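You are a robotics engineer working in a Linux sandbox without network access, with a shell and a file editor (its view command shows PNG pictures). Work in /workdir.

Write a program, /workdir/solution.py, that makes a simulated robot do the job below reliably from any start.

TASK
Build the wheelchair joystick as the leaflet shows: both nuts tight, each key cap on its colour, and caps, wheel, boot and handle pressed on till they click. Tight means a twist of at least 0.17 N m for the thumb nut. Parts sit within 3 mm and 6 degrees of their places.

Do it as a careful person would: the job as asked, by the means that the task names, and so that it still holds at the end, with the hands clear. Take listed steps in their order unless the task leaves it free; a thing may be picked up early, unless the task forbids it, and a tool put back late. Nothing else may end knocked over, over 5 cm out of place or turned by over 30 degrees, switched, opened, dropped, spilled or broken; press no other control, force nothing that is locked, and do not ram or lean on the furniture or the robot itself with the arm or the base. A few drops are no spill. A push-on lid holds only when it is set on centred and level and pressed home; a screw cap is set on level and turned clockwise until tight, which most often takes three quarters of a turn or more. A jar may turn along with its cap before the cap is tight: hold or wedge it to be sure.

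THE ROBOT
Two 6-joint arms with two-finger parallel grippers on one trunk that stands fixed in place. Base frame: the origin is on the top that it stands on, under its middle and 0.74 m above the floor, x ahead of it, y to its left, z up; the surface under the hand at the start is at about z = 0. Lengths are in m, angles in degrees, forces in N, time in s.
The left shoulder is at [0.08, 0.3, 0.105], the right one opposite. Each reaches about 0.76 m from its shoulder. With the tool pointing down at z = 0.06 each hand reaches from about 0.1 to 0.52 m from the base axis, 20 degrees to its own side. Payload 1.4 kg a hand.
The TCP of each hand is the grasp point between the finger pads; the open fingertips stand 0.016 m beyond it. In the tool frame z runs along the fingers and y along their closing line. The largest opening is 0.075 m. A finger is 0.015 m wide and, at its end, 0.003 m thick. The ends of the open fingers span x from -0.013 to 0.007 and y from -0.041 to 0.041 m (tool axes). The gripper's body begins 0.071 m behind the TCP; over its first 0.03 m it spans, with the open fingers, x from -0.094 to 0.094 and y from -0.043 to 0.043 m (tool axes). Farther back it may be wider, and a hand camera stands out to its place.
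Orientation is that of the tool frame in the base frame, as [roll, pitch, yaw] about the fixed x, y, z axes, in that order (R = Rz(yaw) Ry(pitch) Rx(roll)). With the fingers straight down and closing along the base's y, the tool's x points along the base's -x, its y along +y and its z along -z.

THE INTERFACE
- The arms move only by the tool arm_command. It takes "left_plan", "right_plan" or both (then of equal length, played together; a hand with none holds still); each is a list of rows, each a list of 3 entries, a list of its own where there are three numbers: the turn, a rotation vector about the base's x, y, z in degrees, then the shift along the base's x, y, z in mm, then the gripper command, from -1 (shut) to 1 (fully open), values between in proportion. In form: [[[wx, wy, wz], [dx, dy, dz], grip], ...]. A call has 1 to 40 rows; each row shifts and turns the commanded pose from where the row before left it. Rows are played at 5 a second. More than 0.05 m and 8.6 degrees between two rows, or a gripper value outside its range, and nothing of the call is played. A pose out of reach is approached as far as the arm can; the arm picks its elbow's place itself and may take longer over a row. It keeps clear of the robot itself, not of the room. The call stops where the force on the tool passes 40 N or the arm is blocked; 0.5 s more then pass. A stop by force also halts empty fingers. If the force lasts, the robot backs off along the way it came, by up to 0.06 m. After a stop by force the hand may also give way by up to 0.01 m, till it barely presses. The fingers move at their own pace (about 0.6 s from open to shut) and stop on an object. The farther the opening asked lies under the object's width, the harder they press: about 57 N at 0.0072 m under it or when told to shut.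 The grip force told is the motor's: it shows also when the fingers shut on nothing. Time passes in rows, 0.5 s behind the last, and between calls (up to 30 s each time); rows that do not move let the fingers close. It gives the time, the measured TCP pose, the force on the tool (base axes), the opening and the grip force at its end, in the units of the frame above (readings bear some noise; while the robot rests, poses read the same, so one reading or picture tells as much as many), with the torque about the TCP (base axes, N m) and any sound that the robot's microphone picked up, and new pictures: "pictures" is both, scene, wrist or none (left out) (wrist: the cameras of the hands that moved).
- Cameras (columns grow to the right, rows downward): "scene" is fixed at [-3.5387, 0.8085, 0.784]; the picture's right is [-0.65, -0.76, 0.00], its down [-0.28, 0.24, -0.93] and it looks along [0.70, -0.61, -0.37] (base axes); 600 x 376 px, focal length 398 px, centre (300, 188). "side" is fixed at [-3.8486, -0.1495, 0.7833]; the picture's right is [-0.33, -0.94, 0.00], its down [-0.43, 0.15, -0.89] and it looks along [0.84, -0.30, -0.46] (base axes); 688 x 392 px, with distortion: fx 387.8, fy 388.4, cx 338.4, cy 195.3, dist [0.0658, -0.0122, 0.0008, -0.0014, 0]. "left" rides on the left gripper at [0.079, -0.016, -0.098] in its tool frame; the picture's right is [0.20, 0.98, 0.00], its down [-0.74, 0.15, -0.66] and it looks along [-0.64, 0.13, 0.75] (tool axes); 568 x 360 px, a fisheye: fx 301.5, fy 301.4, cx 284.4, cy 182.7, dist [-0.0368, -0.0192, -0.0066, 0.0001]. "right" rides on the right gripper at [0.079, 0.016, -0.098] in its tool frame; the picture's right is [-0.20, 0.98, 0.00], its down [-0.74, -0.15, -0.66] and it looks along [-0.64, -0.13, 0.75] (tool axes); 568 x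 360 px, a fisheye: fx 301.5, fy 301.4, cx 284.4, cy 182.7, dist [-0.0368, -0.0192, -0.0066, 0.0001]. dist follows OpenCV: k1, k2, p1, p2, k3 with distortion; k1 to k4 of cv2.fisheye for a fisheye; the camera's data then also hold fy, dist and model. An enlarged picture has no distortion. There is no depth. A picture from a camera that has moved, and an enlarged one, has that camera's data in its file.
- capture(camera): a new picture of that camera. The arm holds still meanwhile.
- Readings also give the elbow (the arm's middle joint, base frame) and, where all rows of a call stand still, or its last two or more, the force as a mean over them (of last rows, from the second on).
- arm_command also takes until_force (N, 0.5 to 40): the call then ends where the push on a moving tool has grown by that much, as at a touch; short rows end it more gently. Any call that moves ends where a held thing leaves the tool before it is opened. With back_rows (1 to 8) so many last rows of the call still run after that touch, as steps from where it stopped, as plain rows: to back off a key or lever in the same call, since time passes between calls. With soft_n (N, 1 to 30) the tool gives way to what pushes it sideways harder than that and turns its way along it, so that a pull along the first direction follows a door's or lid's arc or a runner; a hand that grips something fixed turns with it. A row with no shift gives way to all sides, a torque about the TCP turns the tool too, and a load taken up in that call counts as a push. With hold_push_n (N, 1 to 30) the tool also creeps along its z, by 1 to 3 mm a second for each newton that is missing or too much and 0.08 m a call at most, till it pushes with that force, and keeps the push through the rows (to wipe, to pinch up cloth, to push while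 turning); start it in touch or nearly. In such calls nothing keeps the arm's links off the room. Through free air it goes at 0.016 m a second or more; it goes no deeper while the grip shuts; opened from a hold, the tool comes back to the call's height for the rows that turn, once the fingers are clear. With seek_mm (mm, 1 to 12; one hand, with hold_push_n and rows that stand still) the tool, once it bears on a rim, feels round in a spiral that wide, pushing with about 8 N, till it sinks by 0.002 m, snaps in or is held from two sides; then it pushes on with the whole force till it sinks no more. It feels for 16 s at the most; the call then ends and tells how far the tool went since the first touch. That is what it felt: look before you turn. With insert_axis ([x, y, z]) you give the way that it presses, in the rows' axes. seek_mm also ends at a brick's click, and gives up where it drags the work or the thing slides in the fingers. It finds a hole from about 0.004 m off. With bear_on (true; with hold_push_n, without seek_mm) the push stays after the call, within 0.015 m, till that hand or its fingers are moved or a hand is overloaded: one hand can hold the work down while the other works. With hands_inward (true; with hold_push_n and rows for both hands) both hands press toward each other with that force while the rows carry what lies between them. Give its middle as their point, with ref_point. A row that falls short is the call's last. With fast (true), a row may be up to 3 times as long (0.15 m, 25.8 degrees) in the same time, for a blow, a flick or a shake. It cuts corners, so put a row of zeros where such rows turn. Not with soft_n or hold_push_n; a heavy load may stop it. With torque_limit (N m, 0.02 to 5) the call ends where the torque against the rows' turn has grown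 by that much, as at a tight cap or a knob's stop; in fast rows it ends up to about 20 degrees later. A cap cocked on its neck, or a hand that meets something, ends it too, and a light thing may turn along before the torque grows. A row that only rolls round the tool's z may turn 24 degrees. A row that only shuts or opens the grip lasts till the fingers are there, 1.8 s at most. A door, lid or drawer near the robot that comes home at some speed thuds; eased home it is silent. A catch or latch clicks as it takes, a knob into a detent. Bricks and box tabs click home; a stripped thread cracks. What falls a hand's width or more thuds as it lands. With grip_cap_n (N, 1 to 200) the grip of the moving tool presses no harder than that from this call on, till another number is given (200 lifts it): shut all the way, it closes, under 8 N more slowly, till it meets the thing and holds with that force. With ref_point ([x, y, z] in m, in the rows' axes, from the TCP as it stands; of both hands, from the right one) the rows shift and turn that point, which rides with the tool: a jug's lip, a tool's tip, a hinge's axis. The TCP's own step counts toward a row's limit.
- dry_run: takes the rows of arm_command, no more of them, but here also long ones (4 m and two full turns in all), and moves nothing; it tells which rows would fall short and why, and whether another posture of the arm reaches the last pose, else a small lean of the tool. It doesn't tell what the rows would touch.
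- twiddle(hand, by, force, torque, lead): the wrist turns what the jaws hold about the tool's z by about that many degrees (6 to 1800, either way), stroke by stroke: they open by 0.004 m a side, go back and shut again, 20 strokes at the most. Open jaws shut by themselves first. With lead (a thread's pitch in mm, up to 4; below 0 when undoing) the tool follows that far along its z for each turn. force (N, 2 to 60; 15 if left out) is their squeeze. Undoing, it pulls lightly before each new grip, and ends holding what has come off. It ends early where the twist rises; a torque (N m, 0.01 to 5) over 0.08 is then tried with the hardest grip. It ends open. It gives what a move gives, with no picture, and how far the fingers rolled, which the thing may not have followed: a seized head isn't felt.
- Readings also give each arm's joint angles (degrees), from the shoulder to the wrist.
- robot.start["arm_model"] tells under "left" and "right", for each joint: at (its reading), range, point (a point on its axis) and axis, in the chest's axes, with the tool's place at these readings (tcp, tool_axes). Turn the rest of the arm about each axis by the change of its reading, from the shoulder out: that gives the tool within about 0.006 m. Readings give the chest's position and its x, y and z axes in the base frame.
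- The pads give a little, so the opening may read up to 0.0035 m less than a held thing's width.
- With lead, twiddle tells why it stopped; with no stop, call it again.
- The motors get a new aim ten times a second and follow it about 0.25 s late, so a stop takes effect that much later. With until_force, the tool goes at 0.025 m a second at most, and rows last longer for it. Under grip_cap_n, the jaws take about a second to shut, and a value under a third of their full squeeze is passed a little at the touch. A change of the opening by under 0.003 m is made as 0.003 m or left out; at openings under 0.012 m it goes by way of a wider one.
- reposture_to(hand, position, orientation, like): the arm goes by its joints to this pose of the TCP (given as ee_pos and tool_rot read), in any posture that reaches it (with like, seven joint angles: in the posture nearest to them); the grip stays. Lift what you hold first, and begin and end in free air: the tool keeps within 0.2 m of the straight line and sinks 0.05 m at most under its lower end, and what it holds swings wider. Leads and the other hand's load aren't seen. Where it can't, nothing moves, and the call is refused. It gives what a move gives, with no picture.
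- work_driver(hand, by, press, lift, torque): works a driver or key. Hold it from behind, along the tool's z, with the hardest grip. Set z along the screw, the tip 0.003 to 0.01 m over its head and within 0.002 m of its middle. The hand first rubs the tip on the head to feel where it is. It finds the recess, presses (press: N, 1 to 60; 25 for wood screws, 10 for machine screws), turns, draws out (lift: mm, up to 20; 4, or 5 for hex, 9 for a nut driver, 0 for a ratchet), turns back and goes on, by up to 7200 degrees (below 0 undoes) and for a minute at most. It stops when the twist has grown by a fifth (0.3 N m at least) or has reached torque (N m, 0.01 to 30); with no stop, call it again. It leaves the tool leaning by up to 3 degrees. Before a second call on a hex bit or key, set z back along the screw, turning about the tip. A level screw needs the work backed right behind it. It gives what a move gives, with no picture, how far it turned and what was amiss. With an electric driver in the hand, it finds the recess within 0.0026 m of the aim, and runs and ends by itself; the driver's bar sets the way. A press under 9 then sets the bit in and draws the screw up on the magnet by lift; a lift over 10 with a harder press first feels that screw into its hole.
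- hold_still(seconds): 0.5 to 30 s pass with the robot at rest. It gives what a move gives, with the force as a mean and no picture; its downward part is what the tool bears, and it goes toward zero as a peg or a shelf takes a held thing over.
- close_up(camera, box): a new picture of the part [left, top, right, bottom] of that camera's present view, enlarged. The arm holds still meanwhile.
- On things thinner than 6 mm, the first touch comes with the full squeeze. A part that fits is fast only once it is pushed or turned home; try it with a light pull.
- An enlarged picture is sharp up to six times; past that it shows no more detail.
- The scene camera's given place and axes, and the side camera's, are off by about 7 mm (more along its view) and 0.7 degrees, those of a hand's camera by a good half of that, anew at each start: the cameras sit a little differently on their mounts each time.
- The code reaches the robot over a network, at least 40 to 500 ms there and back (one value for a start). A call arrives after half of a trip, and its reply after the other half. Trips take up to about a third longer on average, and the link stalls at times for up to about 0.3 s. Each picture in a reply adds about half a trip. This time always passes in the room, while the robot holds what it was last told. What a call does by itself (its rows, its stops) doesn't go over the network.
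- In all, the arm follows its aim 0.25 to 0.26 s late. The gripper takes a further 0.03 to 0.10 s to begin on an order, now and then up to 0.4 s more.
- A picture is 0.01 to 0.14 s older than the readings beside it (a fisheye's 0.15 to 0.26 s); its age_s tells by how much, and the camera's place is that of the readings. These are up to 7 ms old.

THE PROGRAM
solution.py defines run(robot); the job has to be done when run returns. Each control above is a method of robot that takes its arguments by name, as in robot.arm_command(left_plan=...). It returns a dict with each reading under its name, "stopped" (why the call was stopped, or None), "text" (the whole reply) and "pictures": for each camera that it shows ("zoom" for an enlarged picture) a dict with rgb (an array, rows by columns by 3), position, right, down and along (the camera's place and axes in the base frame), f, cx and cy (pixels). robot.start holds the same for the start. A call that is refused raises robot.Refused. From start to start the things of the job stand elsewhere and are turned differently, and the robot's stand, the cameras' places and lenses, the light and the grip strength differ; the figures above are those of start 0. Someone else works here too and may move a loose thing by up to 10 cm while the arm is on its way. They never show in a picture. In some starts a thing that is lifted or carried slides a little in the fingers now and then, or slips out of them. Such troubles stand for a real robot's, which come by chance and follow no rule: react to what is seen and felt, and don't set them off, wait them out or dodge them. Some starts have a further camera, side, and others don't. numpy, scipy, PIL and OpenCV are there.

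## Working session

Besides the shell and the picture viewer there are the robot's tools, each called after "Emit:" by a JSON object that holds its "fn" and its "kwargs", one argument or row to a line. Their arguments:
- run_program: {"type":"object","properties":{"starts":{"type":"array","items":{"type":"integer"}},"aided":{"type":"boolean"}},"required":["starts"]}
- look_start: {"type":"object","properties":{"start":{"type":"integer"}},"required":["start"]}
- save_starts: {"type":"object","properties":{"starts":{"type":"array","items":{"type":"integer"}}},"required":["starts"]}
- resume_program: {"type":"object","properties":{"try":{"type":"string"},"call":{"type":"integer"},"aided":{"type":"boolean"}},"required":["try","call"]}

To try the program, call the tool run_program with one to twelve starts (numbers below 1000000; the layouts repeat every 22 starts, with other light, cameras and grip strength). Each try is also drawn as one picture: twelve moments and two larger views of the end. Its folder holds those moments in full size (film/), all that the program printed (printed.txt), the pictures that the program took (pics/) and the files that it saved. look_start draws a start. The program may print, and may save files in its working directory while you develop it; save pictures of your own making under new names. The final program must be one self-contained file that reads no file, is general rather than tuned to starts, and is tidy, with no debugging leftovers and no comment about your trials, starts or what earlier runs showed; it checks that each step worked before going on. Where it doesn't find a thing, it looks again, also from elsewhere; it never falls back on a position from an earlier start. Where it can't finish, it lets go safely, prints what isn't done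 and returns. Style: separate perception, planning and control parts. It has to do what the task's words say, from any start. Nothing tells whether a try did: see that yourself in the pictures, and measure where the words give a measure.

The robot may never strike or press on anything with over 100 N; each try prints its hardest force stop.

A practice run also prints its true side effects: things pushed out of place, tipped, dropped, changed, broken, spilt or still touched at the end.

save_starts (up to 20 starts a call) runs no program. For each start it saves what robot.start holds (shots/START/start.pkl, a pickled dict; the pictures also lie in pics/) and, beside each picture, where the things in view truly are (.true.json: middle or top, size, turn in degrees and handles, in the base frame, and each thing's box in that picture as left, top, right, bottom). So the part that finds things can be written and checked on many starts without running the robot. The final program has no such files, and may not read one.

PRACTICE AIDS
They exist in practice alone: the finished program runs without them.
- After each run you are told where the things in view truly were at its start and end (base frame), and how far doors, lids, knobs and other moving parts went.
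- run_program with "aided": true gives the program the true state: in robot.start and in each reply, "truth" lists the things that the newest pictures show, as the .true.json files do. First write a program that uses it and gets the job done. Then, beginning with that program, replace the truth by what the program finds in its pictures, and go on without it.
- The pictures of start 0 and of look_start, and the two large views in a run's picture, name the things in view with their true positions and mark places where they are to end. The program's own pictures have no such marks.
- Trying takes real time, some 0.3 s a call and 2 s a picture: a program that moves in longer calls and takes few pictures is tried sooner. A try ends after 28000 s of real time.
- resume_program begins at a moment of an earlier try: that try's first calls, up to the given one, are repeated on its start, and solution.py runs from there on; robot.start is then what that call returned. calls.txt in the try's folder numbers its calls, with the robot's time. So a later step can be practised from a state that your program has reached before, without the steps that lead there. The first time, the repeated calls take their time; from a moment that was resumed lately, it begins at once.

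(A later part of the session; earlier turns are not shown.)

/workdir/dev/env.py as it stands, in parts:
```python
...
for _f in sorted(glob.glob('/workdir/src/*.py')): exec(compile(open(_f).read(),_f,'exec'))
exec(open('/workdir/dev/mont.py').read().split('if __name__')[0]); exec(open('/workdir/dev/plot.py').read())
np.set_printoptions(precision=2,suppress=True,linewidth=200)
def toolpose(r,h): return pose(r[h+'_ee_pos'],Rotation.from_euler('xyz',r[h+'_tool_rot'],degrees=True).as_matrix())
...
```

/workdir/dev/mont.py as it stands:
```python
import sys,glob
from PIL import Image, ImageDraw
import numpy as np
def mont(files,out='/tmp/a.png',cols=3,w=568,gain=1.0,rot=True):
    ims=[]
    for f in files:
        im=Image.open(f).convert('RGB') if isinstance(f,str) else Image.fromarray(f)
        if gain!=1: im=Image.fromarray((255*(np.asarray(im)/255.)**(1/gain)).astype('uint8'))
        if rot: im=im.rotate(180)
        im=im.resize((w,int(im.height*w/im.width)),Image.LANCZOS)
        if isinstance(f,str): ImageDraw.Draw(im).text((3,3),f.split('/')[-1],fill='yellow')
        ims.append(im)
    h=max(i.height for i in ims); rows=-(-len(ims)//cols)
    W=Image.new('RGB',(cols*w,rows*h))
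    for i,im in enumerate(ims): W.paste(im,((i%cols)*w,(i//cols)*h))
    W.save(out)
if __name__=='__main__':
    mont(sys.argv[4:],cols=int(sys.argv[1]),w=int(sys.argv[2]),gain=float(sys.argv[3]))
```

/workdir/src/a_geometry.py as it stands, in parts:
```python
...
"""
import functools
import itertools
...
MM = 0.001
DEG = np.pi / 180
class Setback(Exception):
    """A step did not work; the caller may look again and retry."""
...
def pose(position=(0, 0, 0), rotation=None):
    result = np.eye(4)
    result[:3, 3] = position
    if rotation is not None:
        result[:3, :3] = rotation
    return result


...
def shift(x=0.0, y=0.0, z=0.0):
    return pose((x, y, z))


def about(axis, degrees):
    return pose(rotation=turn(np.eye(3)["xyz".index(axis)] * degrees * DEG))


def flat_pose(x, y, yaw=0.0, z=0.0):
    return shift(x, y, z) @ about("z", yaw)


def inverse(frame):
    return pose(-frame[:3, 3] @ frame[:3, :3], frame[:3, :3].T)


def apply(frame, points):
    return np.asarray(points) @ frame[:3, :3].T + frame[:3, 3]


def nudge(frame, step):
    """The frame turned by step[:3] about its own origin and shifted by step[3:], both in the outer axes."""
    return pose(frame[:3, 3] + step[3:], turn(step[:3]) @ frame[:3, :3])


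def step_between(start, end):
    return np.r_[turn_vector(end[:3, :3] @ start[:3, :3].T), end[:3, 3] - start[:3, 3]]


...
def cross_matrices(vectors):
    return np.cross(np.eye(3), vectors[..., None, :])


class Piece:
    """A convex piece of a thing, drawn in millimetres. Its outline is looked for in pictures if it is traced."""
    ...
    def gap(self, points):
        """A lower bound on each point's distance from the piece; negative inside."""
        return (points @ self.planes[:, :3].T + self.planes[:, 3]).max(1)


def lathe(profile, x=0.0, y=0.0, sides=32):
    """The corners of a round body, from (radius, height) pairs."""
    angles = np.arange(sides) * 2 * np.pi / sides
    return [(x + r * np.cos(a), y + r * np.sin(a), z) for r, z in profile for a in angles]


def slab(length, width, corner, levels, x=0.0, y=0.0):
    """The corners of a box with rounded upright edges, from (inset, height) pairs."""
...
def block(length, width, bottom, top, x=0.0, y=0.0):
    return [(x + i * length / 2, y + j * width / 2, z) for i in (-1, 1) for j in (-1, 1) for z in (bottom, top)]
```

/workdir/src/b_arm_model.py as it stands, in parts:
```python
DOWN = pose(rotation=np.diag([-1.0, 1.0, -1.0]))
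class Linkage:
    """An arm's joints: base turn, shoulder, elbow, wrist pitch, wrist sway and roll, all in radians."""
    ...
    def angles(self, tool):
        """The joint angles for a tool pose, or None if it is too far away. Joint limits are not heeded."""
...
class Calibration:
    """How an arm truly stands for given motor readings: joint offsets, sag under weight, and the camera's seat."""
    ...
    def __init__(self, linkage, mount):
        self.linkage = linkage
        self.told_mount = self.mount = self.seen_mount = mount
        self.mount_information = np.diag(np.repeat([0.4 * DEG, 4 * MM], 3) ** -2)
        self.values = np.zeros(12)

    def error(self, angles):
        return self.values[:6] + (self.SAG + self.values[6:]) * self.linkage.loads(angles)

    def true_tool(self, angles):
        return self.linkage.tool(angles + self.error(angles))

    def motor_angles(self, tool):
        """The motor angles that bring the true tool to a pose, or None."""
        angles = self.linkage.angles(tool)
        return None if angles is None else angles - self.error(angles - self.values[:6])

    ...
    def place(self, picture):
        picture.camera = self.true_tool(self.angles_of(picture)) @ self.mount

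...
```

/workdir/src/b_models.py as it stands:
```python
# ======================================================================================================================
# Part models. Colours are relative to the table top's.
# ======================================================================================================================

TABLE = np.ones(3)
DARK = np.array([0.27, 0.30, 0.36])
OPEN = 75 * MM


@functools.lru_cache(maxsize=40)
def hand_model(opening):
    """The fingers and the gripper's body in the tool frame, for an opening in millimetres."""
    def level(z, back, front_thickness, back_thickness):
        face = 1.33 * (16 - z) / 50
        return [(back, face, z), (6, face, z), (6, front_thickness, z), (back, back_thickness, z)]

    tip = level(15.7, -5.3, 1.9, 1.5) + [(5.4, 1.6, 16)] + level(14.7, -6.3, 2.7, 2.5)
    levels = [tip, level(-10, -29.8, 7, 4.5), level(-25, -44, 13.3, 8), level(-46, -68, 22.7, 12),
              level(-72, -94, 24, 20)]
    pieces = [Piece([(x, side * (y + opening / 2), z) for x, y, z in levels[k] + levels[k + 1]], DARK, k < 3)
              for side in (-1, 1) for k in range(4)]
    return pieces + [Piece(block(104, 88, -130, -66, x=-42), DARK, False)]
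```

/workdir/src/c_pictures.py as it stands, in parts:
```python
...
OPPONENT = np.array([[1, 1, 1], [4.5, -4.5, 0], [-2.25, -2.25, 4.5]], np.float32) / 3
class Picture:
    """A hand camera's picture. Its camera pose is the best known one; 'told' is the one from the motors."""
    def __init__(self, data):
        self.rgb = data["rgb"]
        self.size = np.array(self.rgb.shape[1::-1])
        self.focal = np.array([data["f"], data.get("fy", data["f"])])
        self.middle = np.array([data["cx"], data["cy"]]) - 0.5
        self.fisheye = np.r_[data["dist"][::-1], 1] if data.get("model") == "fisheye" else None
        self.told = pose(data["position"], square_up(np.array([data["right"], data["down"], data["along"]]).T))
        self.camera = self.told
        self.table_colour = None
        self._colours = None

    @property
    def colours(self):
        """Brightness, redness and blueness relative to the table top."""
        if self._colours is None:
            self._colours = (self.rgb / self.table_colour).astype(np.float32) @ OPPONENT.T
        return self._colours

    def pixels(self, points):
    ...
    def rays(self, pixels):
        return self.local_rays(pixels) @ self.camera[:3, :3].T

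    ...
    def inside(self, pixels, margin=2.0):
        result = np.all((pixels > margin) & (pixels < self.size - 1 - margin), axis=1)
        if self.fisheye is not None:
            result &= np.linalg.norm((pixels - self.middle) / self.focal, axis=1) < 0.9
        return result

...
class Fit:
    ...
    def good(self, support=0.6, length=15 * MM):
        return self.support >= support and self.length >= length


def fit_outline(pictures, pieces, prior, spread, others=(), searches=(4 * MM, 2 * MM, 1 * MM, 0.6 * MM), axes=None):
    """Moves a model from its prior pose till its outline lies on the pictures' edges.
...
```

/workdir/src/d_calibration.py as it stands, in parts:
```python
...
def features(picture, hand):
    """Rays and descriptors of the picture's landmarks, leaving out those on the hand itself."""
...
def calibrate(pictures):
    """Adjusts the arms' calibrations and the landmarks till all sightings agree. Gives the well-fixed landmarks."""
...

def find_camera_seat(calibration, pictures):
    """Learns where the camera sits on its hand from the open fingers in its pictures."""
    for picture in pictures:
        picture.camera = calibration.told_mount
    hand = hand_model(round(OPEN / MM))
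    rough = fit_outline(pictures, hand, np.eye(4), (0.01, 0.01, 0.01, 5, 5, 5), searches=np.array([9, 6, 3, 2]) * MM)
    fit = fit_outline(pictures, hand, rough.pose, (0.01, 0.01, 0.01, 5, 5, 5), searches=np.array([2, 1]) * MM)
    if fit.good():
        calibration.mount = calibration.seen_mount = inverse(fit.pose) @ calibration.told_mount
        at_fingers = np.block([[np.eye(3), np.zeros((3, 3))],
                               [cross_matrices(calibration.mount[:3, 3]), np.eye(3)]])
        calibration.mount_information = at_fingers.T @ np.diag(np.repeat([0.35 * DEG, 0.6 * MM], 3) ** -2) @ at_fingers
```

View /tmp/a.png

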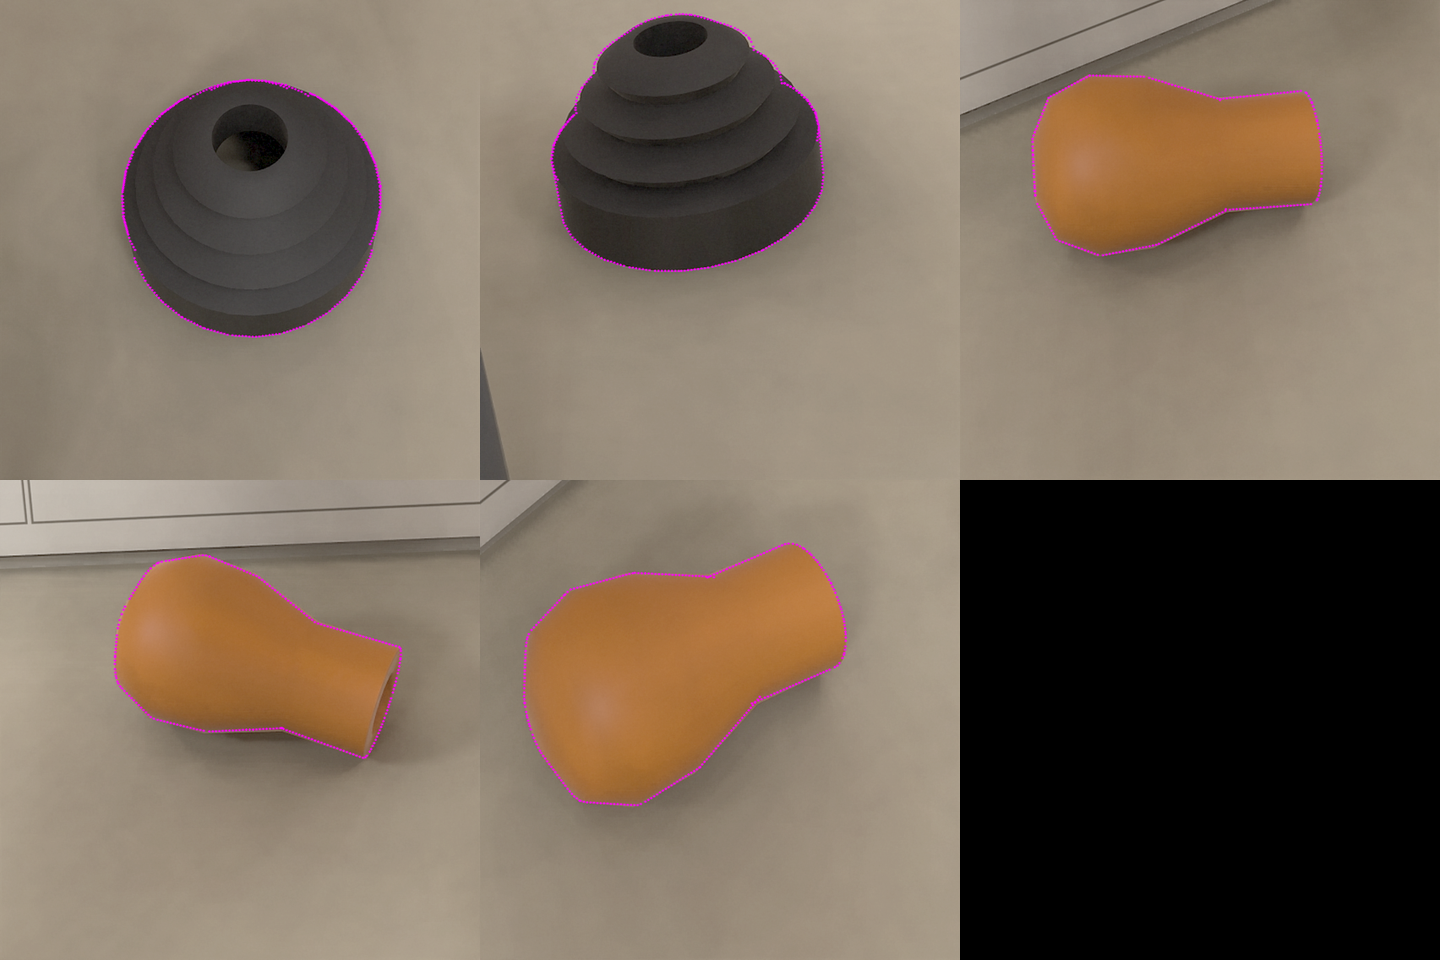

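```bash
cd /workdir && python3 - <<'E'
s=open('src/b_models.py').read()
s=s.replace('''DARK = np.array([0.27, 0.30, 0.36])
''','''DARK = np.array([0.27, 0.30, 0.36])
BLACK = np.array([0.21, 0.22, 0.26])
SHELL = np.array([0.32, 0.36, 0.46])
PANEL = np.array([0.72, 0.80, 0.99])
PALE = np.array([0.95, 1.03, 1.24])
STEEL = np.array([1.05, 1.12, 1.32])
BRASS = np.array([0.85, 0.66, 0.20])
BLUE = np.array([0.28, 0.52, 1.10])
ORANGE = np.array([1.15, 0.63, 0.25])
RED = np.array([0.88, 0.28, 0.29])
YELLOW = np.array([1.10, 0.98, 0.26])
GREEN = np.array([0.30, 0.68, 0.40])
LACQUER = np.array([0.22, 0.50, 0.32])
''')
s+='''def hand_points(opening):
    """Points along the hand's lower edges and under its body and camera, for checking clearance."""
    levels = np.array([(16, -6, 3), (-10, -30, 7), (-25, -44, 13.5), (-46, -68, 23), (-68, -94, 24)])
    heights = np.arange(16, -69, -6.0)
    back, thickness = (np.interp(-heights, -levels[:, 0], levels[:, k]) for k in (1, 2))
    fingers = [(x, side * (opening / MM / 2 + y), z) for z, b, t in zip(heights, back, thickness)
               for x, y in ((6, 0), (6, t), (b, 0), (b, 0.7 * t), (b / 2 + 3, t)) for side in (-1, 1)]
    body = itertools.product(np.linspace(-94, 12, 9), np.linspace(-56, 56, 9), (-70,))
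    camera = itertools.product(np.linspace(30, 100, 6), np.linspace(-38, 38, 7), (-72,))
    return np.array(fingers + list(body) + list(camera)) * MM


class Grip:
    """Where the fingers take a part, in millimetres: their tips' height, the width, and the hand's possible yaws."""

    def __init__(self, tips, width, yaws, x=0.0, y=0.0):
        self.point = np.array([x, y, tips + 16]) * MM
        self.width, self.yaws = width * MM, yaws


class Kind:
    """A kind of part. Its frame lies in the middle of its underside; 'period' is the yaw after which it repeats."""

    def __init__(self, name, pieces, period, grips, sign):
        self.name, self.pieces, self.period, self.grips = name, pieces, period, grips
        self.sign = pieces[sign]
        self.corners = np.concatenate([piece.points for piece in pieces])
        self.low, self.high = self.corners.min(0), self.corners.max(0)
        self.box = np.array(list(itertools.product(*zip(self.low, self.high))))
        self.skin = np.array(list(itertools.product(
            *(np.linspace(a, b, 2 + int((b - a) / (12 * MM))) for a, b in zip(self.low[:2], self.high[:2])),
            (self.low[2], self.high[2]))))


def disc(radius, z, x=0.0, y=0.0):
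    return lathe([(radius, z - 0.02), (radius, z)], x, y)


def peg(radius, bottom, top, chamfer, x=0.0, y=0.0):
    return lathe([(radius, bottom), (radius, top - chamfer), (radius - chamfer, top)], x, y)


ANY_YAW = tuple(range(0, 360, 15))
STUDS = (-76.9, 76.9)
KEYS = {"green": (GREEN, -18), "yellow": (YELLOW, 0), "red": (RED, 18)}

CASE = Kind("case", [
    Piece(slab(180, 56, 7.9, [(3.1, 0), (0.4, 2.8), (0, 34.2), (0.75, 35)]), DARK),
    Piece([(-90 - z, y, x + 17.5) for x, y, z in lathe([(4.8, -1), (4.8, 11.8)], sides=16)], BLACK),
    *(Piece(peg(3, 35.5, 55.6, 0.8, x), STEEL) for x in STUDS),
], 360, [Grip(12, 56, (0, 180), x) for x in (0, -25, 25, -45, 45)], 0)

BOARD = Kind("circuit board", [
    Piece(block(58, 42, 0, 1.6), LACQUER),
    Piece(slab(17.8, 17.8, 0.7, [(0, 1.6), (0, 19.2), (0.5, 19.7)], y=-1.9), BLACK),
    *(Piece(peg(3.4, 1.6, 10.7, 0.4, x, -12), STEEL) for x in (-21, 21)),
    *(Piece(disc(2.6, 1.65, x, 13), 0.7 * TABLE, False) for x in (-21, 21)),
], 360, [Grip(7, 18, (0, 180, 90, 270), y=-2)], 0)

UNIT = Kind("stick unit", [
    Piece(slab(32, 32, 0.6, [(0, 0), (0, 22.8), (0.4, 23.2)]), BLUE),
    Piece(lathe([(11, 23.2), (10.2, 25.2), (8.2, 27), (5, 28.2)]), BLACK),
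    Piece(peg(5, 28.2, 85.6, 1), np.array([0.95, 0.98, 1.08])),
], 90, [Grip(58, 10, ANY_YAW)], 0)

COVER = Kind("cover", [
    Piece(slab(180, 56, 8.1, [(0, 0), (0, 9.3), (0.6, 9.9)]), SHELL),
    Piece(block(64, 52, 9.9, 9.95, x=-30), PANEL),
    *(Piece(disc(8.3, 10, -12, y), colour) for colour, y in KEYS.values()),
    *(Piece(peg(3, 10, 15.8, 1, -12, y), PALE) for _, y in KEYS.values()),
    Piece(peg(3, 10, 18.8, 1.3, -43), PANEL),
    Piece(lathe([(16.3, 9.9), (16.3, 15)], 30), SHELL),
], 360, [Grip(2, 56, (0, 180), x) for x in (0, -20, 20, -40, 40)], 1)

NUT = Kind("thumb nut", [
    Piece(lathe([(10.3, 3.4), (10.8, 3.9), (10.8, 12.5), (10.3, 13)]), BRASS),
    Piece(disc(3.27, 13.05), np.array([0.4, 0.2, 0.05])),
    Piece(lathe([(7, 0), (7, 3.4)]), 0.6 * BRASS, False),
], 0, [Grip(4, 21.5, ANY_YAW)], 0)

CAPS = {name: Kind(name + " cap", [Piece(lathe([(6.8, 0), (7.1, 0.3), (7.1, 10.9), (5.9, 12.2)]), colour)], 0,
                   [Grip(3.5, 14, ANY_YAW)], 0) for name, (colour, _) in KEYS.items()}

WHEEL = Kind("speed wheel", [Piece(peg(10.8, 0, 16, 1.3), PALE)], 0, [Grip(4.5, 21.5, ANY_YAW)], 0)

BOOT = Kind("rubber boot", [
    Piece(lathe([(20.5, 0), (20.5, 8.4), (16, 11)]), BLACK),
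    Piece(lathe([(16.3, 10.5), (18.4, 12.6), (13.4, 15.2)]), BLACK),
    Piece(lathe([(13.5, 15), (15.5, 17), (10.5, 19.7)]), BLACK),
    Piece(lathe([(10, 20), (11.9, 22), (6.3, 26)]), BLACK),
], 0, [Grip(2, 41, ANY_YAW)], 0)

HANDLE = Kind("handle", [
    Piece(lathe([(10.2, 0), (10, 16)]), ORANGE),
    Piece(lathe([(10, 16), (15, 29), (16, 39), (12.6, 46.7), (5.6, 50)]), ORANGE),
], 0, [Grip(27, 32, ANY_YAW)], 1)
HANDLE_LYING = shift(z=14.5 * MM) @ about("y", 79.5) @ shift(z=-25 * MM)

LEAFLET_WIDTH, LEAFLET_LEAN = 0.42, 26.8


'''
open('src/b_models.py','w').write(s)
E
cat > dev/lay.py <<'E'
def layout(s):
    out=[]
    for f in sorted(glob.glob(f'/workdir/shots/{s}/pics/*.true.json')):
        for o in json.load(open(f))['things']:
            if not any(o['name']==q['name'] and o['centre']==q['centre'] for q in out): out.append(o)
    return out
def leafpiece(): return [Piece([(s,y,z) for s in (-210,210) for y,z in ((-96.5,0),(38.5,265),(96.5,0))],PALE)]
E
cat > /tmp/v.py <<'E'
exec(open('dev/env.py').read()); exec(open('dev/lay.py').read())
st=pickle.load(open('shots/0/start.pkl','rb')); HP=hand_points(OPEN); lp=leafpiece()[0]
def stance(h,az,r,z,tilt,sway,roll):
    s=1 if h=='right' else -1
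    return shift(.06,-.3*s,z)@about('z',az*s)@shift(r)@about('y',-tilt)@about('x',sway)@DOWN@about('z',roll)
for h in ('right','left'):
    lk=Linkage(st['arm_model'][h],np.array(st['chest position']))
    for par in [(.17,.14,5,0,35),(.17,.14,5,0,-35),(.16,.22,25,15,0),(.16,.22,25,-15,0),(.19,.17,12,0,0),(.19,.17,12,0,110)]:
        g=[min(lp.gap(apply(inverse(flat_pose(*L['centre'][:2],L['yaw']))@stance(h,az,*par),HP)).min() for az in range(-60,110,10)) for L in [[o for o in layout(s) if 'leaflet' in o['name']][0] for s in range(20)]]
        print(h,par,np.sort(g)[:4]*1000,lk.angles(stance(h,0,*par))/DEG)
print(lk.limits/DEG)
for s in range(20): print(s,len(layout(s)),[o['name'] for o in layout(s) if o['name'] not in [q['name'] for q in layout(0)]],end='; ')
E
python3 /tmp/v.py
```

```text
right (0.17, 0.14, 5, 0, 35) [212.09 213.84 218.59 227.23] [ -7.56 -18.58 116.09  77.52   0.66  27.47]
right (0.17, 0.14, 5, 0, -35) [209.48 213.26 218.59 224.08] [  7.44 -18.59 116.1   77.53  -0.65 -27.58]
right (0.16, 0.22, 25, 15, 0) [283.29 287.57 292.67 297.46] [-18.15 -29.09 104.85  84.9   21.91 -17.71]
right (0.16, 0.22, 25, -15, 0) [283.39 287.48 292.67 297.47] [ 17.99 -29.13 104.87  84.86 -21.85  17.55]
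right (0.19, 0.17, 12, 0, 0) [225.83 229.77 235.03 239.76] [ -0.06 -18.17 108.52  77.65   0.01  -0.06]
right (0.19, 0.17, 12, 0, 110) [221.9  224.03 228.84 233.45] [-16.43 -29.74 117.87  80.35   3.37  93.91]
left (0.17, 0.14, 5, 0, 35) [-2.02 20.14 24.77 60.89] [ -7.57 -18.56 116.07  77.53   0.66  27.46]
left (0.17, 0.14, 5, 0, -35) [-4.22 23.27 35.82 66.82] [  7.45 -18.57 116.08  77.53  -0.65 -27.58]
left (0.16, 0.22, 25, 15, 0) [ 39.53  61.29  74.43 102.66] [-18.14 -29.07 104.82  84.9   21.9  -17.71]
left (0.16, 0.22, 25, -15, 0) [ 33.51  65.2   78.14 105.06] [ 17.98 -29.11 104.85  84.86 -21.85  17.55]
left (0.19, 0.17, 12, 0, 0) [-0.21 24.26 36.06 67.44] [ -0.06 -18.15 108.5   77.65   0.01  -0.06]
left (0.19, 0.17, 12, 0, 110) [12.33 34.04 44.68 75.59] [-16.45 -29.73 117.86  80.35   3.37  93.89]
[[-173.  148.]
 [ -88.  118.]
 [   2.  175.]
 [ -88.   88.]
 [ -88.   88.]
 [-118.  118.]]
0 13 []; 1 13 ['ruler']; 2 14 []; 3 14 ['ruler', 'target ball']; 4 16 ['target ball', 'cone holder']; 5 11 []; 6 12 []; 7 14 []; 8 15 ['target ball', 'cone holder', 'target ball', 'target ball', 'ball holder']; 9 13 []; 10 11 []; 11 15 ['ruler', 'target ball']; 12 15 ['ruler']; 13 13 ['ruler']; 14 15 ['ruler']; 15 12 ['ruler']; 16 14 ['ruler', 'target ball']; 17 12 []; 18 15 ['ruler']; 19 13 []; 
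```

```bash
cd /workdir && python3 - <<'E'
s=open('src/b_models.py').read()
s=s.replace('''CASE = Kind("case", [
    Piece(slab(180, 56, 7.9, [(3.1, 0), (0.4, 2.8), (0, 34.2), (0.75, 35)]), DARK),
''','''CASE_SHELL = np.array(slab(180, 56, 7.9, [(3.1, 0), (0.4, 2.8), (0, 34.2), (0.75, 35)]))

CASE = Kind("case", [
    Piece(CASE_SHELL[CASE_SHELL[:, 2] < 3], DARK),
    *(Piece(CASE_SHELL[CASE_SHELL[:, 0] * side > 0], DARK) for side in (-1, 1)),
    *(Piece(CASE_SHELL[CASE_SHELL[:, 1] * side > 24.5], DARK) for side in (-1, 1)),
    *(Piece(lathe([(6.5, 3), (6.5, 35)], x, sides=12), DARK, False) for x in STUDS),
''')
open('src/b_models.py','w').write(s)
E
cat > src/f_planning.py <<'E'
# ======================================================================================================================
# Planning: where a hand can be, and how it gets there
# ======================================================================================================================

TRAVEL_HEIGHT = 0.15


def stance(arm, bearing, radius, height, lean=0.0, sway=0.0, roll=0.0):
    """A tool pose round an arm's base. The bearing counts toward the other arm; the lean is outward."""
    inward = -np.sign(arm.linkage.base[1])
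    return (flat_pose(*arm.linkage.base[:2], bearing * inward, height) @ shift(radius) @ about("y", -lean)
            @ about("x", sway) @ DOWN @ about("z", roll))


def reach(arm, tool, margin=2.0):
    """The motor angles for a tool pose, or None if a joint would come near its end or the elbow near straight."""
    angles = arm.calibration.motor_angles(tool)
    if angles is None or angles[2] < arm.linkage.crank + 12 * DEG:
        return None
    low, high = arm.linkage.limits.T
    return angles if np.all((angles > low + margin * DEG) & (angles < high - margin * DEG)) else None


def straight(arm, start, end):
    """Motor angles along a straight line of the tool, or None if any of it is out of reach."""
    step = step_between(start, end)
    count = int(max(np.linalg.norm(step[3:]) / (12 * MM), np.linalg.norm(step[:3]) / (4 * DEG))) + 1
    path = [reach(arm, nudge(start, step * k / count), 0.5) for k in range(1, count + 1)]
    return None if any(angles is None for angles in path) else path


def least_gap(points, obstacles):
    middle = points.mean(0)
    size = np.linalg.norm(points - middle, axis=1).max()
    least = 0.05
    for pieces, frame in obstacles:
        local, centre = apply(inverse(frame), points), apply(inverse(frame), middle)
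        for piece in pieces:
            if np.linalg.norm(centre - piece.centre) - piece.radius - size < least:
                near = local[np.linalg.norm(local - piece.centre, axis=1) < piece.radius + least]
                if len(near):
                    least = min(least, piece.gap(near).min())
    return least


def clearance(world, arm, angles, points, ignore=()):
    """How far the arm, and these points that ride with its tool, are from everything but the table."""
    tool, joints, _ = arm.linkage.joints(angles + arm.calibration.error(angles))
    obstacles = world.obstacles(arm, ignore)
    links = np.r_[np.linspace(joints[2], joints[3], 6), [joints[4], apply(tool, (-0.044, 0, -0.125))]]
    fixed = [(pieces, frame) for pieces, frame in obstacles if pieces is not world.pedestals[arm.name][0]]
    limbs = min(min(piece.gap(apply(inverse(frame), links)).min() for piece in pieces) for pieces, frame in fixed
                if len(pieces) == 1)
    return min(least_gap(apply(tool, points), obstacles), limbs - 0.045)


def raised(arm, tool):
    """The highest pose straight above the tool's that the arm reaches, up to the height for travel."""
    best = tool
    for rise in np.arange(0.01, TRAVEL_HEIGHT - tool[2, 3] + 0.005, 0.01):
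        if reach(arm, shift(z=rise) @ tool) is None:
            break
        best = shift(z=rise) @ tool
    return best


def route(world, arm, goal, margin=15 * MM):
    """Motor angles that take the tool up, over everything and down to the goal; None if there is no way."""
    start = arm.aimed
    top, over = raised(arm, start), raised(arm, goal)
    up, down = straight(arm, start, top) or [arm.aim_angles], straight(arm, over, goal)
    first, last = up[-1], reach(arm, over, 0.5)
    if down is None or last is None:
        return None
    ways = [[first, last]]
    for swing, (radius, height, lean) in itertools.product((0, 25, -25), ((0.19, 0.17, 12), (0.14, 0.21, 24))):
        hub = arm.linkage.angles(stance(arm, 0, radius, height, lean))
        ways.append([first, *(np.r_[end[0] + swing * DEG, hub[1:5], end[5]] for end in (first, last)), last])
    points, best = arm.outline_points(), (2 * MM, None)
    for way in ways:
        path = [angles for a, b in zip(way, way[1:])
                for angles in np.linspace(a, b, 2 + int(np.abs(b - a).max() / (4 * DEG)))[1:]]
        gaps = [min(clearance(world, arm, angles, points),
                    apply(arm.calibration.true_tool(angles), points)[:, 2].min() - 25 * MM) for angles in path]
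        if min(gaps) >= margin:
            return up + path + down
        if min(gaps) > best[0]:
            best = min(gaps), up + path + down
    return best[1]


E
cat > src/g_control.py <<'E'
# ======================================================================================================================
# Control: moving one arm
# ======================================================================================================================

class Arm:
    """One arm with its gripper and camera. Poses given to it and read from it are true ones, not the motors'."""

    def __init__(self, robot, name):
        self.robot, self.name, self.reply = robot, name, robot.start
        self.linkage = Linkage(robot.start["arm_model"][name], np.array(robot.start["chest position"]))
        self.lens = Picture(robot.start["pictures"][name])
        self.calibration = Calibration(self.linkage, inverse(self.told) @ self.lens.told)
        self.aim = self.told
        self.opening = OPEN
        self.held = self.hold = None
        self.sounds = []

    def read(self, what):
        return np.array(self.reply[f"{self.name}_{what}"], float)

    @property
    def told(self):
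        return pose(self.read("ee_pos"), Rotation.from_euler("xyz", self.read("tool_rot"), degrees=True).as_matrix())

    @property
    def width(self):
        return float(self.read("width"))

    @property
    def aim_angles(self):
        return self.linkage.angles(self.aim)

    @property
    def aimed(self):
        return self.calibration.true_tool(self.aim_angles)

    @property
    def tool(self):
        return self.calibration.true_tool(self.linkage.angles(self.told))

    def outline_points(self):
        points = hand_points(max(self.width, 0))
        return points if self.held is None else np.r_[points, apply(self.hold, self.held.kind.skin)]

    def take(self, reply):
        """Keeps a reply's readings. Tells why the call was stopped, if it was."""
        self.reply = reply
        log(self.name, "reply", note(self))  # DEBUG
        if reply["stopped"]:
            self.aim = self.told
        return reply["stopped"]

    def play(self, aims, **options):
        """Plays one row for each motor pose."""
        for first in range(0, len(aims), 40):
            rows = []
            for aim in aims[first:first + 40]:
                step, self.aim = step_between(self.aim, aim), aim
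                rows.append([(step[:3] / DEG).tolist(), (step[3:] / MM).tolist(), 2 * self.opening / OPEN - 1])
            if self.take(self.robot.arm_command(**{f"{self.name}_plan": rows}, **options)):
                return self.reply["stopped"]
        return None

    def follow(self, path, pace=1.0, rest=2, **options):
        """Follows a path of motor angles, starting and ending gently, then rests for some rows."""
        path = np.array([self.aim_angles] + list(path))
        tools = [self.linkage.tool(angles) for angles in path]
        steps = np.array([step_between(a, b) for a, b in zip(tools, tools[1:])])
        lengths = np.maximum(np.linalg.norm(steps[:, 3:], axis=1) / 0.03, np.linalg.norm(steps[:, :3], axis=1) / 0.12)
        marks = np.r_[0, np.cumsum(lengths / pace + 1e-9)]
        ramp = [0.25, 0.5, 0.75] if marks[-1] > 2 else []
        rows = np.r_[ramp, np.ones(int(np.ceil(max(marks[-1] - 2 * sum(ramp), 0)))), ramp[::-1]]
        times = np.cumsum(rows) / rows.sum() * marks[-1]
        aims = [self.linkage.tool(np.array([np.interp(t, marks, column) for column in path.T])) for t in times]
        return self.play(aims + aims[-1:] * rest, **options)

    def slide(self, goal, pace=0.5, rest=2, **options):
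        """Moves the tool in a straight line."""
        path = straight(self, self.aimed, goal)
        if path is None:
            raise Setback("a straight move is out of reach")
        return self.follow(path, pace, rest, **options)

    def set_opening(self, opening, rows=2, **options):
        self.opening = float(np.clip(opening, 0, OPEN))
        return self.play([self.aim] * rows, **options)

    def snap(self, points=None):
        """A picture from the hand's camera: the whole view, or enlarged round some points."""
        box = None
        if points is not None:
            self.lens.camera = self.tool @ self.calibration.mount
            pixels = np.clip(self.lens.pixels(points), 0, self.lens.size)
            low, high = pixels.min(0) - 6, pixels.max(0) + 6
            side = max((high - low).max(), 90)
            if side < 300:
                corner = np.clip((low + high - side) / 2, 0, self.lens.size - side - 1)
                box = [int(value) for value in np.r_[corner, corner + side]]
        if box is None:
            picture = Picture(self.robot.capture(camera=self.name)["pictures"][self.name])
        else:
            picture = Picture(self.robot.close_up(camera=self.name, box=box)["pictures"]["zoom"])
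        picture.calibration, picture.opening, picture.told_tool = self.calibration, self.width, self.told
        self.calibration.place(picture)
        return picture


E
cat > src/e_world.py <<'E'
# ======================================================================================================================
# Perception: what stands where
# ======================================================================================================================

class Thing:
    def __init__(self, kind, frame):
        self.kind, self.pose = kind, frame
        self.built = False

    @property
    def body(self):
        return self.kind.pieces, self.pose


class World:
    """What is known of the table top."""

    def __init__(self, arms):
        self.arms, self.things = arms, []
        post = [Piece(lathe([(55, 0), (55, 600)], sides=12), DARK, False)]
        self.mast = (post, np.eye(4))
        self.pedestals = {arm.name: ([Piece(lathe([(62, 0), (62, 150)], sides=12), DARK, False)],
                                     shift(*arm.linkage.base[:2])) for arm in arms}
        self.leaflet = []

    @property
    def fixtures(self):
        return [self.mast, *self.pedestals.values(), *self.leaflet]

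    def obstacles(self, arm, ignore=()):
        others = [(hand_model(round(OPEN / MM)), other.tool) for other in self.arms if other is not arm]
        return self.fixtures + others + [thing.body for thing in self.things
                                         if thing is not arm.held and thing not in ignore]


def find_leaflet(landmarks):
    """The leaning leaflet, as a wedge that surely holds it, from the landmarks printed on it."""
    points = landmarks[(landmarks[:, 2] > 0.015) & (landmarks[:, 2] < 0.28) & (landmarks[:, 0] > 0.1)
                       & (np.linalg.norm(landmarks[:, :2], axis=1) < 1.0)]
    lean, best = np.tan(LEAFLET_LEAN * DEG), (12, None)
    for yaw in np.arange(0, 360, 0.5):
        local = apply(about("z", -yaw), points)
        depth = local[:, 1] - lean * local[:, 2]
        together = np.abs(depth - depth[:, None]) < 6 * MM
        count = (together & (depth > 0.1)).sum(1)
        if len(points) and count.max() > best[0]:
            on = together[count.argmax()]
            best = count.max(), (yaw, np.median(depth[on]), np.sort(local[on, 0]))
    if best[1] is None:
        return []
    yaw, depth, sideways = best[1]
    middle = np.median(sideways)
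    sideways = sideways[np.abs(sideways - middle) < 0.75 * LEAFLET_WIDTH]
    low, high = sideways[1] - 0.01, sideways[-2] + 0.01
    ends = np.array([min(low, high - LEAFLET_WIDTH), max(high, low + LEAFLET_WIDTH)]) / MM
    wedge = Piece([(x, y, z) for x in ends for y, z in ((-3, 0), (133, 268), (196, 0))], PALE, False)
    return [([wedge], about("z", yaw) @ shift(y=depth))]


E
cat > src/h_job.py <<'E'
# ======================================================================================================================
# The job
# ======================================================================================================================

SURVEY = [(0.17, 0.14, 5, 0, 35), (0.16, 0.22, 25, 15, 0), (0.28, 0.135, 8, 0, -80),
          (0.17, 0.14, 5, 0, -35), (0.16, 0.22, 25, -15, 0), (0.3, 0.135, 8, 0, 70)]


class Job:
    def __init__(self, robot):
        self.right, self.left = self.arms = Arm(robot, "right"), Arm(robot, "left")
        self.world = World(self.arms)

    def travel(self, arm, goal, margin=15 * MM):
        path = route(self.world, arm, goal, margin)
        if path is None:
            raise Setback("there is no free way for the hand")
        if arm.follow(path, rest=3):
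            raise Setback("the hand was stopped on its way")

    def look_round(self, arm, bearings, margin):
        """Pictures from many postures along a ring round the arm's base."""
        pictures = []
        for bearing, (radius, *rest) in zip(bearings, itertools.cycle(SURVEY)):
            for shorter in (0, 0.04, 0.08, 0.14):
                goal = stance(arm, bearing, radius - shorter, *rest)
                angles = reach(arm, goal)
                if angles is None or clearance(self.world, arm, angles, arm.outline_points()) < margin:
                    continue
                try:
                    self.travel(arm, goal, margin)
                except Setback:
                    continue
                pictures.append(arm.snap())
                break
        return pictures

    def park(self, arm):
        self.travel(arm, stance(arm, -25, 0.15, 0.16, 10))

    def survey(self):
        self.right.slide(stance(self.right, 0, 0.25, 0.14, 5))
        pictures = []
        for arm, bearings, margin in ((self.right, np.linspace(-95, 100, 17), 0.015),
                                      (self.left, np.linspace(-45, 100, 13), 0.04)):
            own = self.look_round(arm, bearings, margin)
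            learn_hand(arm.calibration, own)
            pictures += own
            self.world.leaflet = find_leaflet(calibrate(pictures))
            self.park(arm)
        self.pictures = pictures


E
python3 - <<'E'
s=open('/workdir/src/d_calibration.py').read()
a=s.index('def find_camera_seat')
s=s[:a]+'''def learn_hand(calibration, pictures):
    """Learns from pictures with open fingers where the camera sits on its hand, and notes their landmarks."""
    mounts = [inverse(picture.told_tool) @ picture.told for picture in pictures]
    calibration.told_mount = nudge(mounts[0], np.median([step_between(mounts[0], mount) for mount in mounts], 0))
    calibration.mount = calibration.seen_mount = calibration.told_mount
    learn_table_colour(calibration, pictures)
    hand = hand_model(round(OPEN / MM))
    typical = copy.copy(pictures[0])
    typical.camera = calibration.told_mount
    typical.colours = np.percentile([picture.colours for picture in pictures], 60, axis=0).astype(np.float32)
    fits = [fit_outline([typical], hand, shift(x * MM, y * MM), (0.01, 0.01, 0.01, 6, 6, 6),
                        searches=np.array([6, 4, 3, 2, 1]) * MM) for x in (-5, 0, 5) for y in (-4, 4)]
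    fit = max(fits, key=lambda fit: fit.support)
    log("fingers", fit.pose[:3, 3] / MM, fit.support)  # DEBUG
    if fit.good():
        calibration.mount = calibration.seen_mount = inverse(fit.pose) @ calibration.told_mount
        at_fingers = np.block([[np.eye(3), np.zeros((3, 3))], [cross_matrices(calibration.mount[:3, 3]), np.eye(3)]])
        calibration.mount_information = at_fingers.T @ np.diag(np.repeat([0.35 * DEG, 0.6 * MM], 3) ** -2) @ at_fingers
    for picture in pictures:
        calibration.place(picture)
        picture.marks, picture.descriptors = features(picture, (hand, picture.tool))


def tint(rgb):
    return np.log(rgb[..., ::2] + 4.0) - np.log(rgb[..., 1:2] + 4.0)


def learn_table_colour(calibration, pictures):
    """Most of what lies straight below the camera is bare table: that gives its hue for this camera."""
    samples = []
    for picture in pictures:
        calibration.place(picture)
        pixels = np.mgrid[8:picture.size[0]:8, 8:picture.size[1]:8].reshape(2, -1).T
        pixels = pixels[picture.inside(pixels) & (picture.rays(pixels)[:, 2] < -0.8)]
        samples.append(picture.rgb[pixels[:, 1], pixels[:, 0]])
    calibration.table_colour = np.median(np.concatenate(samples), axis=0)
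    for picture in pictures:
        weigh_light(picture)


def weigh_light(picture):
    """Notes how bright the table top is in this picture, since the exposure changes."""
    usual = picture.calibration.table_colour
    rgb = cv2.blur(picture.rgb, (5, 5))[::5, ::5].reshape(-1, 3)
    bare = rgb[(np.abs(tint(rgb) - tint(usual)).max(1) < 0.05) & (rgb[:, 1] > 0.3 * np.percentile(rgb[:, 1], 95))]
    picture.table_colour = np.median(bare, axis=0) if len(bare) > 0.03 * len(rgb) else 1.3 * usual


'''
open('/workdir/src/d_calibration.py','w').write(s)
s=open('/workdir/src/c_pictures.py').read()
s=s.replace('''        self.table_colour = None
        self._colours = None

    @property
    def colours(self):
        """Brightness, redness and blueness relative to the table top."""
        if self._colours is None:
            self._colours = (self.rgb / self.table_colour).astype(np.float32) @ OPPONENT.T
        return self._colours
''','''        self.calibration = self.table_colour = self.told_tool = self.opening = None

    @functools.cached_property
    def colours(self):
        """Brightness, redness and blueness relative to the table top."""
        return (self.rgb / self.table_colour).astype(np.float32) @ OPPONENT.T

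    @property
    def tool(self):
        return self.camera @ inverse(self.calibration.mount)

    @property
    def hand(self):
        return hand_model(round(self.opening / MM)), self.tool
''')
open('/workdir/src/c_pictures.py','w').write(s)
s=open('/workdir/src/a_geometry.py').read()
s=s.replace('import functools','import copy\nimport functools')
open('/workdir/src/a_geometry.py','w').write(s)
s=open('/workdir/src/b_arm_model.py').read()
s=s.replace('''        self.values = np.zeros(12)
''','''        self.values = np.zeros(12)
        self.table_colour = None
''')
open('/workdir/src/b_arm_model.py','w').write(s)
s=open('/workdir/src/g_control.py').read()
s=s.replace('''        self.calibration.place(picture)
        return picture''','''        self.calibration.place(picture)
        if self.calibration.table_colour is not None:
            weigh_light(picture)
        return picture''')
open('/workdir/src/g_control.py','w').write(s)
E
cat > dev/harness.py <<'E'
# ---- development harness (not in the final file)
import os, pickle, time, traceback, glob, json
cv2.setNumThreads(1)
np.set_printoptions(precision=2, suppress=True, linewidth=250)
U = np.repeat([DEG, MM], 3)
_LOG = {'f': None, 'n': 0}
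def log(*a):
    s = ' '.join(f'{x:.3f}' if isinstance(x, (float, np.floating)) else str(x) for x in a)
    if _LOG['f']: _LOG['f'].write(f"[{_LOG['n']}] {s}\n"); _LOG['f'].flush()
    elif not _LOG.get('quiet'): print(s)
def note(arm):
    r = arm.reply
    extra = {k: v for k, v in r.items() if not k.startswith(('left_', 'right_', 'chest', 'left j', 'right j')) and k not in ('text', 'pictures', 'truth', 'clock', 'stopped', 'arm_model')}
    return f"t={r['clock']} z={arm.tool[2,3]/MM:.1f} lag={step_between(arm.aim, arm.told)/U} F={arm.read('force')} Tz={arm.read('wrist_torque')} w={arm.width/MM:.0f} gf={arm.read('grasp_force')} stop={r['stopped']} {extra or ''}"
class Recorder:
    def __init__(s, robot, first=0):
        s.robot, s.start, s.Refused = robot, robot.start, robot.Refused
        s.f = open('calls.pkl', 'wb'); _LOG['f'] = open('log.txt', 'w'); _LOG['n'] = first; s.truth = {}
        pickle.dump(('start', {}, robot.start), s.f); s.last = robot.start
    def __getattr__(s, name):
        def call(**k):
            _LOG['n'] += 1
            r = getattr(s.robot, name)(**k); s.last = r
            pickle.dump((name, k, r), s.f); s.f.flush()
            return r
        return call
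class Replay:
    class Refused(Exception): pass
    def __init__(s, folder):
        s.f = open(folder + '/calls.pkl', 'rb'); s.start = pickle.load(s.f)[2]
    def __getattr__(s, name):
        def call(**k):
            n, _, r = pickle.load(s.f); _LOG['n'] += 1; s.last = r
            if n != name: raise EOFError(f'replay diverged at {_LOG["n"]}: {n} vs {name}')
            return r
        return call
def calls(folder):
    f = open(folder + '/calls.pkl', 'rb')
    while True:
        try: yield pickle.load(f)
        except EOFError: return
E
cat > build.py <<'E'
import glob,sys,re
src=''.join(open(f).read() for f in sorted(glob.glob('/workdir/src/*.py')))
if sys.argv[1]=='final':
    out=''.join(l for l in src.splitlines(True) if '# DEBUG' not in l).rstrip()+'\n'
else:
    out='import os\nos.environ["OMP_NUM_THREADS"]=os.environ["OPENBLAS_NUM_THREADS"]="1"\n'+src+open('/workdir/dev/harness.py').read()+open(sys.argv[1]).read()
open('/workdir/solution.py','w').write(out); compile(out,'solution.py','exec')
E
sed -i "s#^exec(open('/workdir/dev/mont.py')#exec(open('/workdir/dev/harness.py').read())\n&#" dev/env.py
cat > dev/x_survey.py <<'E'
def run(robot):
    t=time.process_time(); job=Job(Recorder(robot)); job.survey(); log('cpu',time.process_time()-t)
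E
python3 build.py dev/x_survey.py && cat > /tmp/v.py <<'E'
exec(open('dev/env.py').read())
class Fake:
    def __init__(s): s.start=pickle.load(open('shots/0/start.pkl','rb')); s.cur={h:toolpose(s.start,h) for h in('left','right')}; s.rows=0
    def arm_command(s,**k):
        r=dict(s.start)
        for h in s.cur:
            for w,d,g in k.get(h+'_plan',[]): assert np.linalg.norm(w)<8.6 and np.linalg.norm(d)<50; s.cur[h]=nudge(s.cur[h],np.r_[w,d]*U); s.rows+=1
            r[h+'_ee_pos']=s.cur[h][:3,3]; r[h+'_tool_rot']=Rotation.from_matrix(s.cur[h][:3,:3]).as_euler('xyz',degrees=True)
        return r
    def capture(s,camera): return s.start
_LOG['quiet']=1
f=Fake(); j=Job(f); t=time.time(); j.right.slide(stance(j.right, 0, 0.25, 0.14, 5)); print(len(j.look_round(j.right,np.linspace(-95,100,17),.015)),f.rows,time.time()-t); j.park(j.right); print(len(j.look_round(j.left,np.linspace(-45,100,13),.04)),f.rows,time.time()-t)
E
python3 /tmp/v.py
```

```text
17 274 1.772205114364624
11 463 3.076598644256592
```

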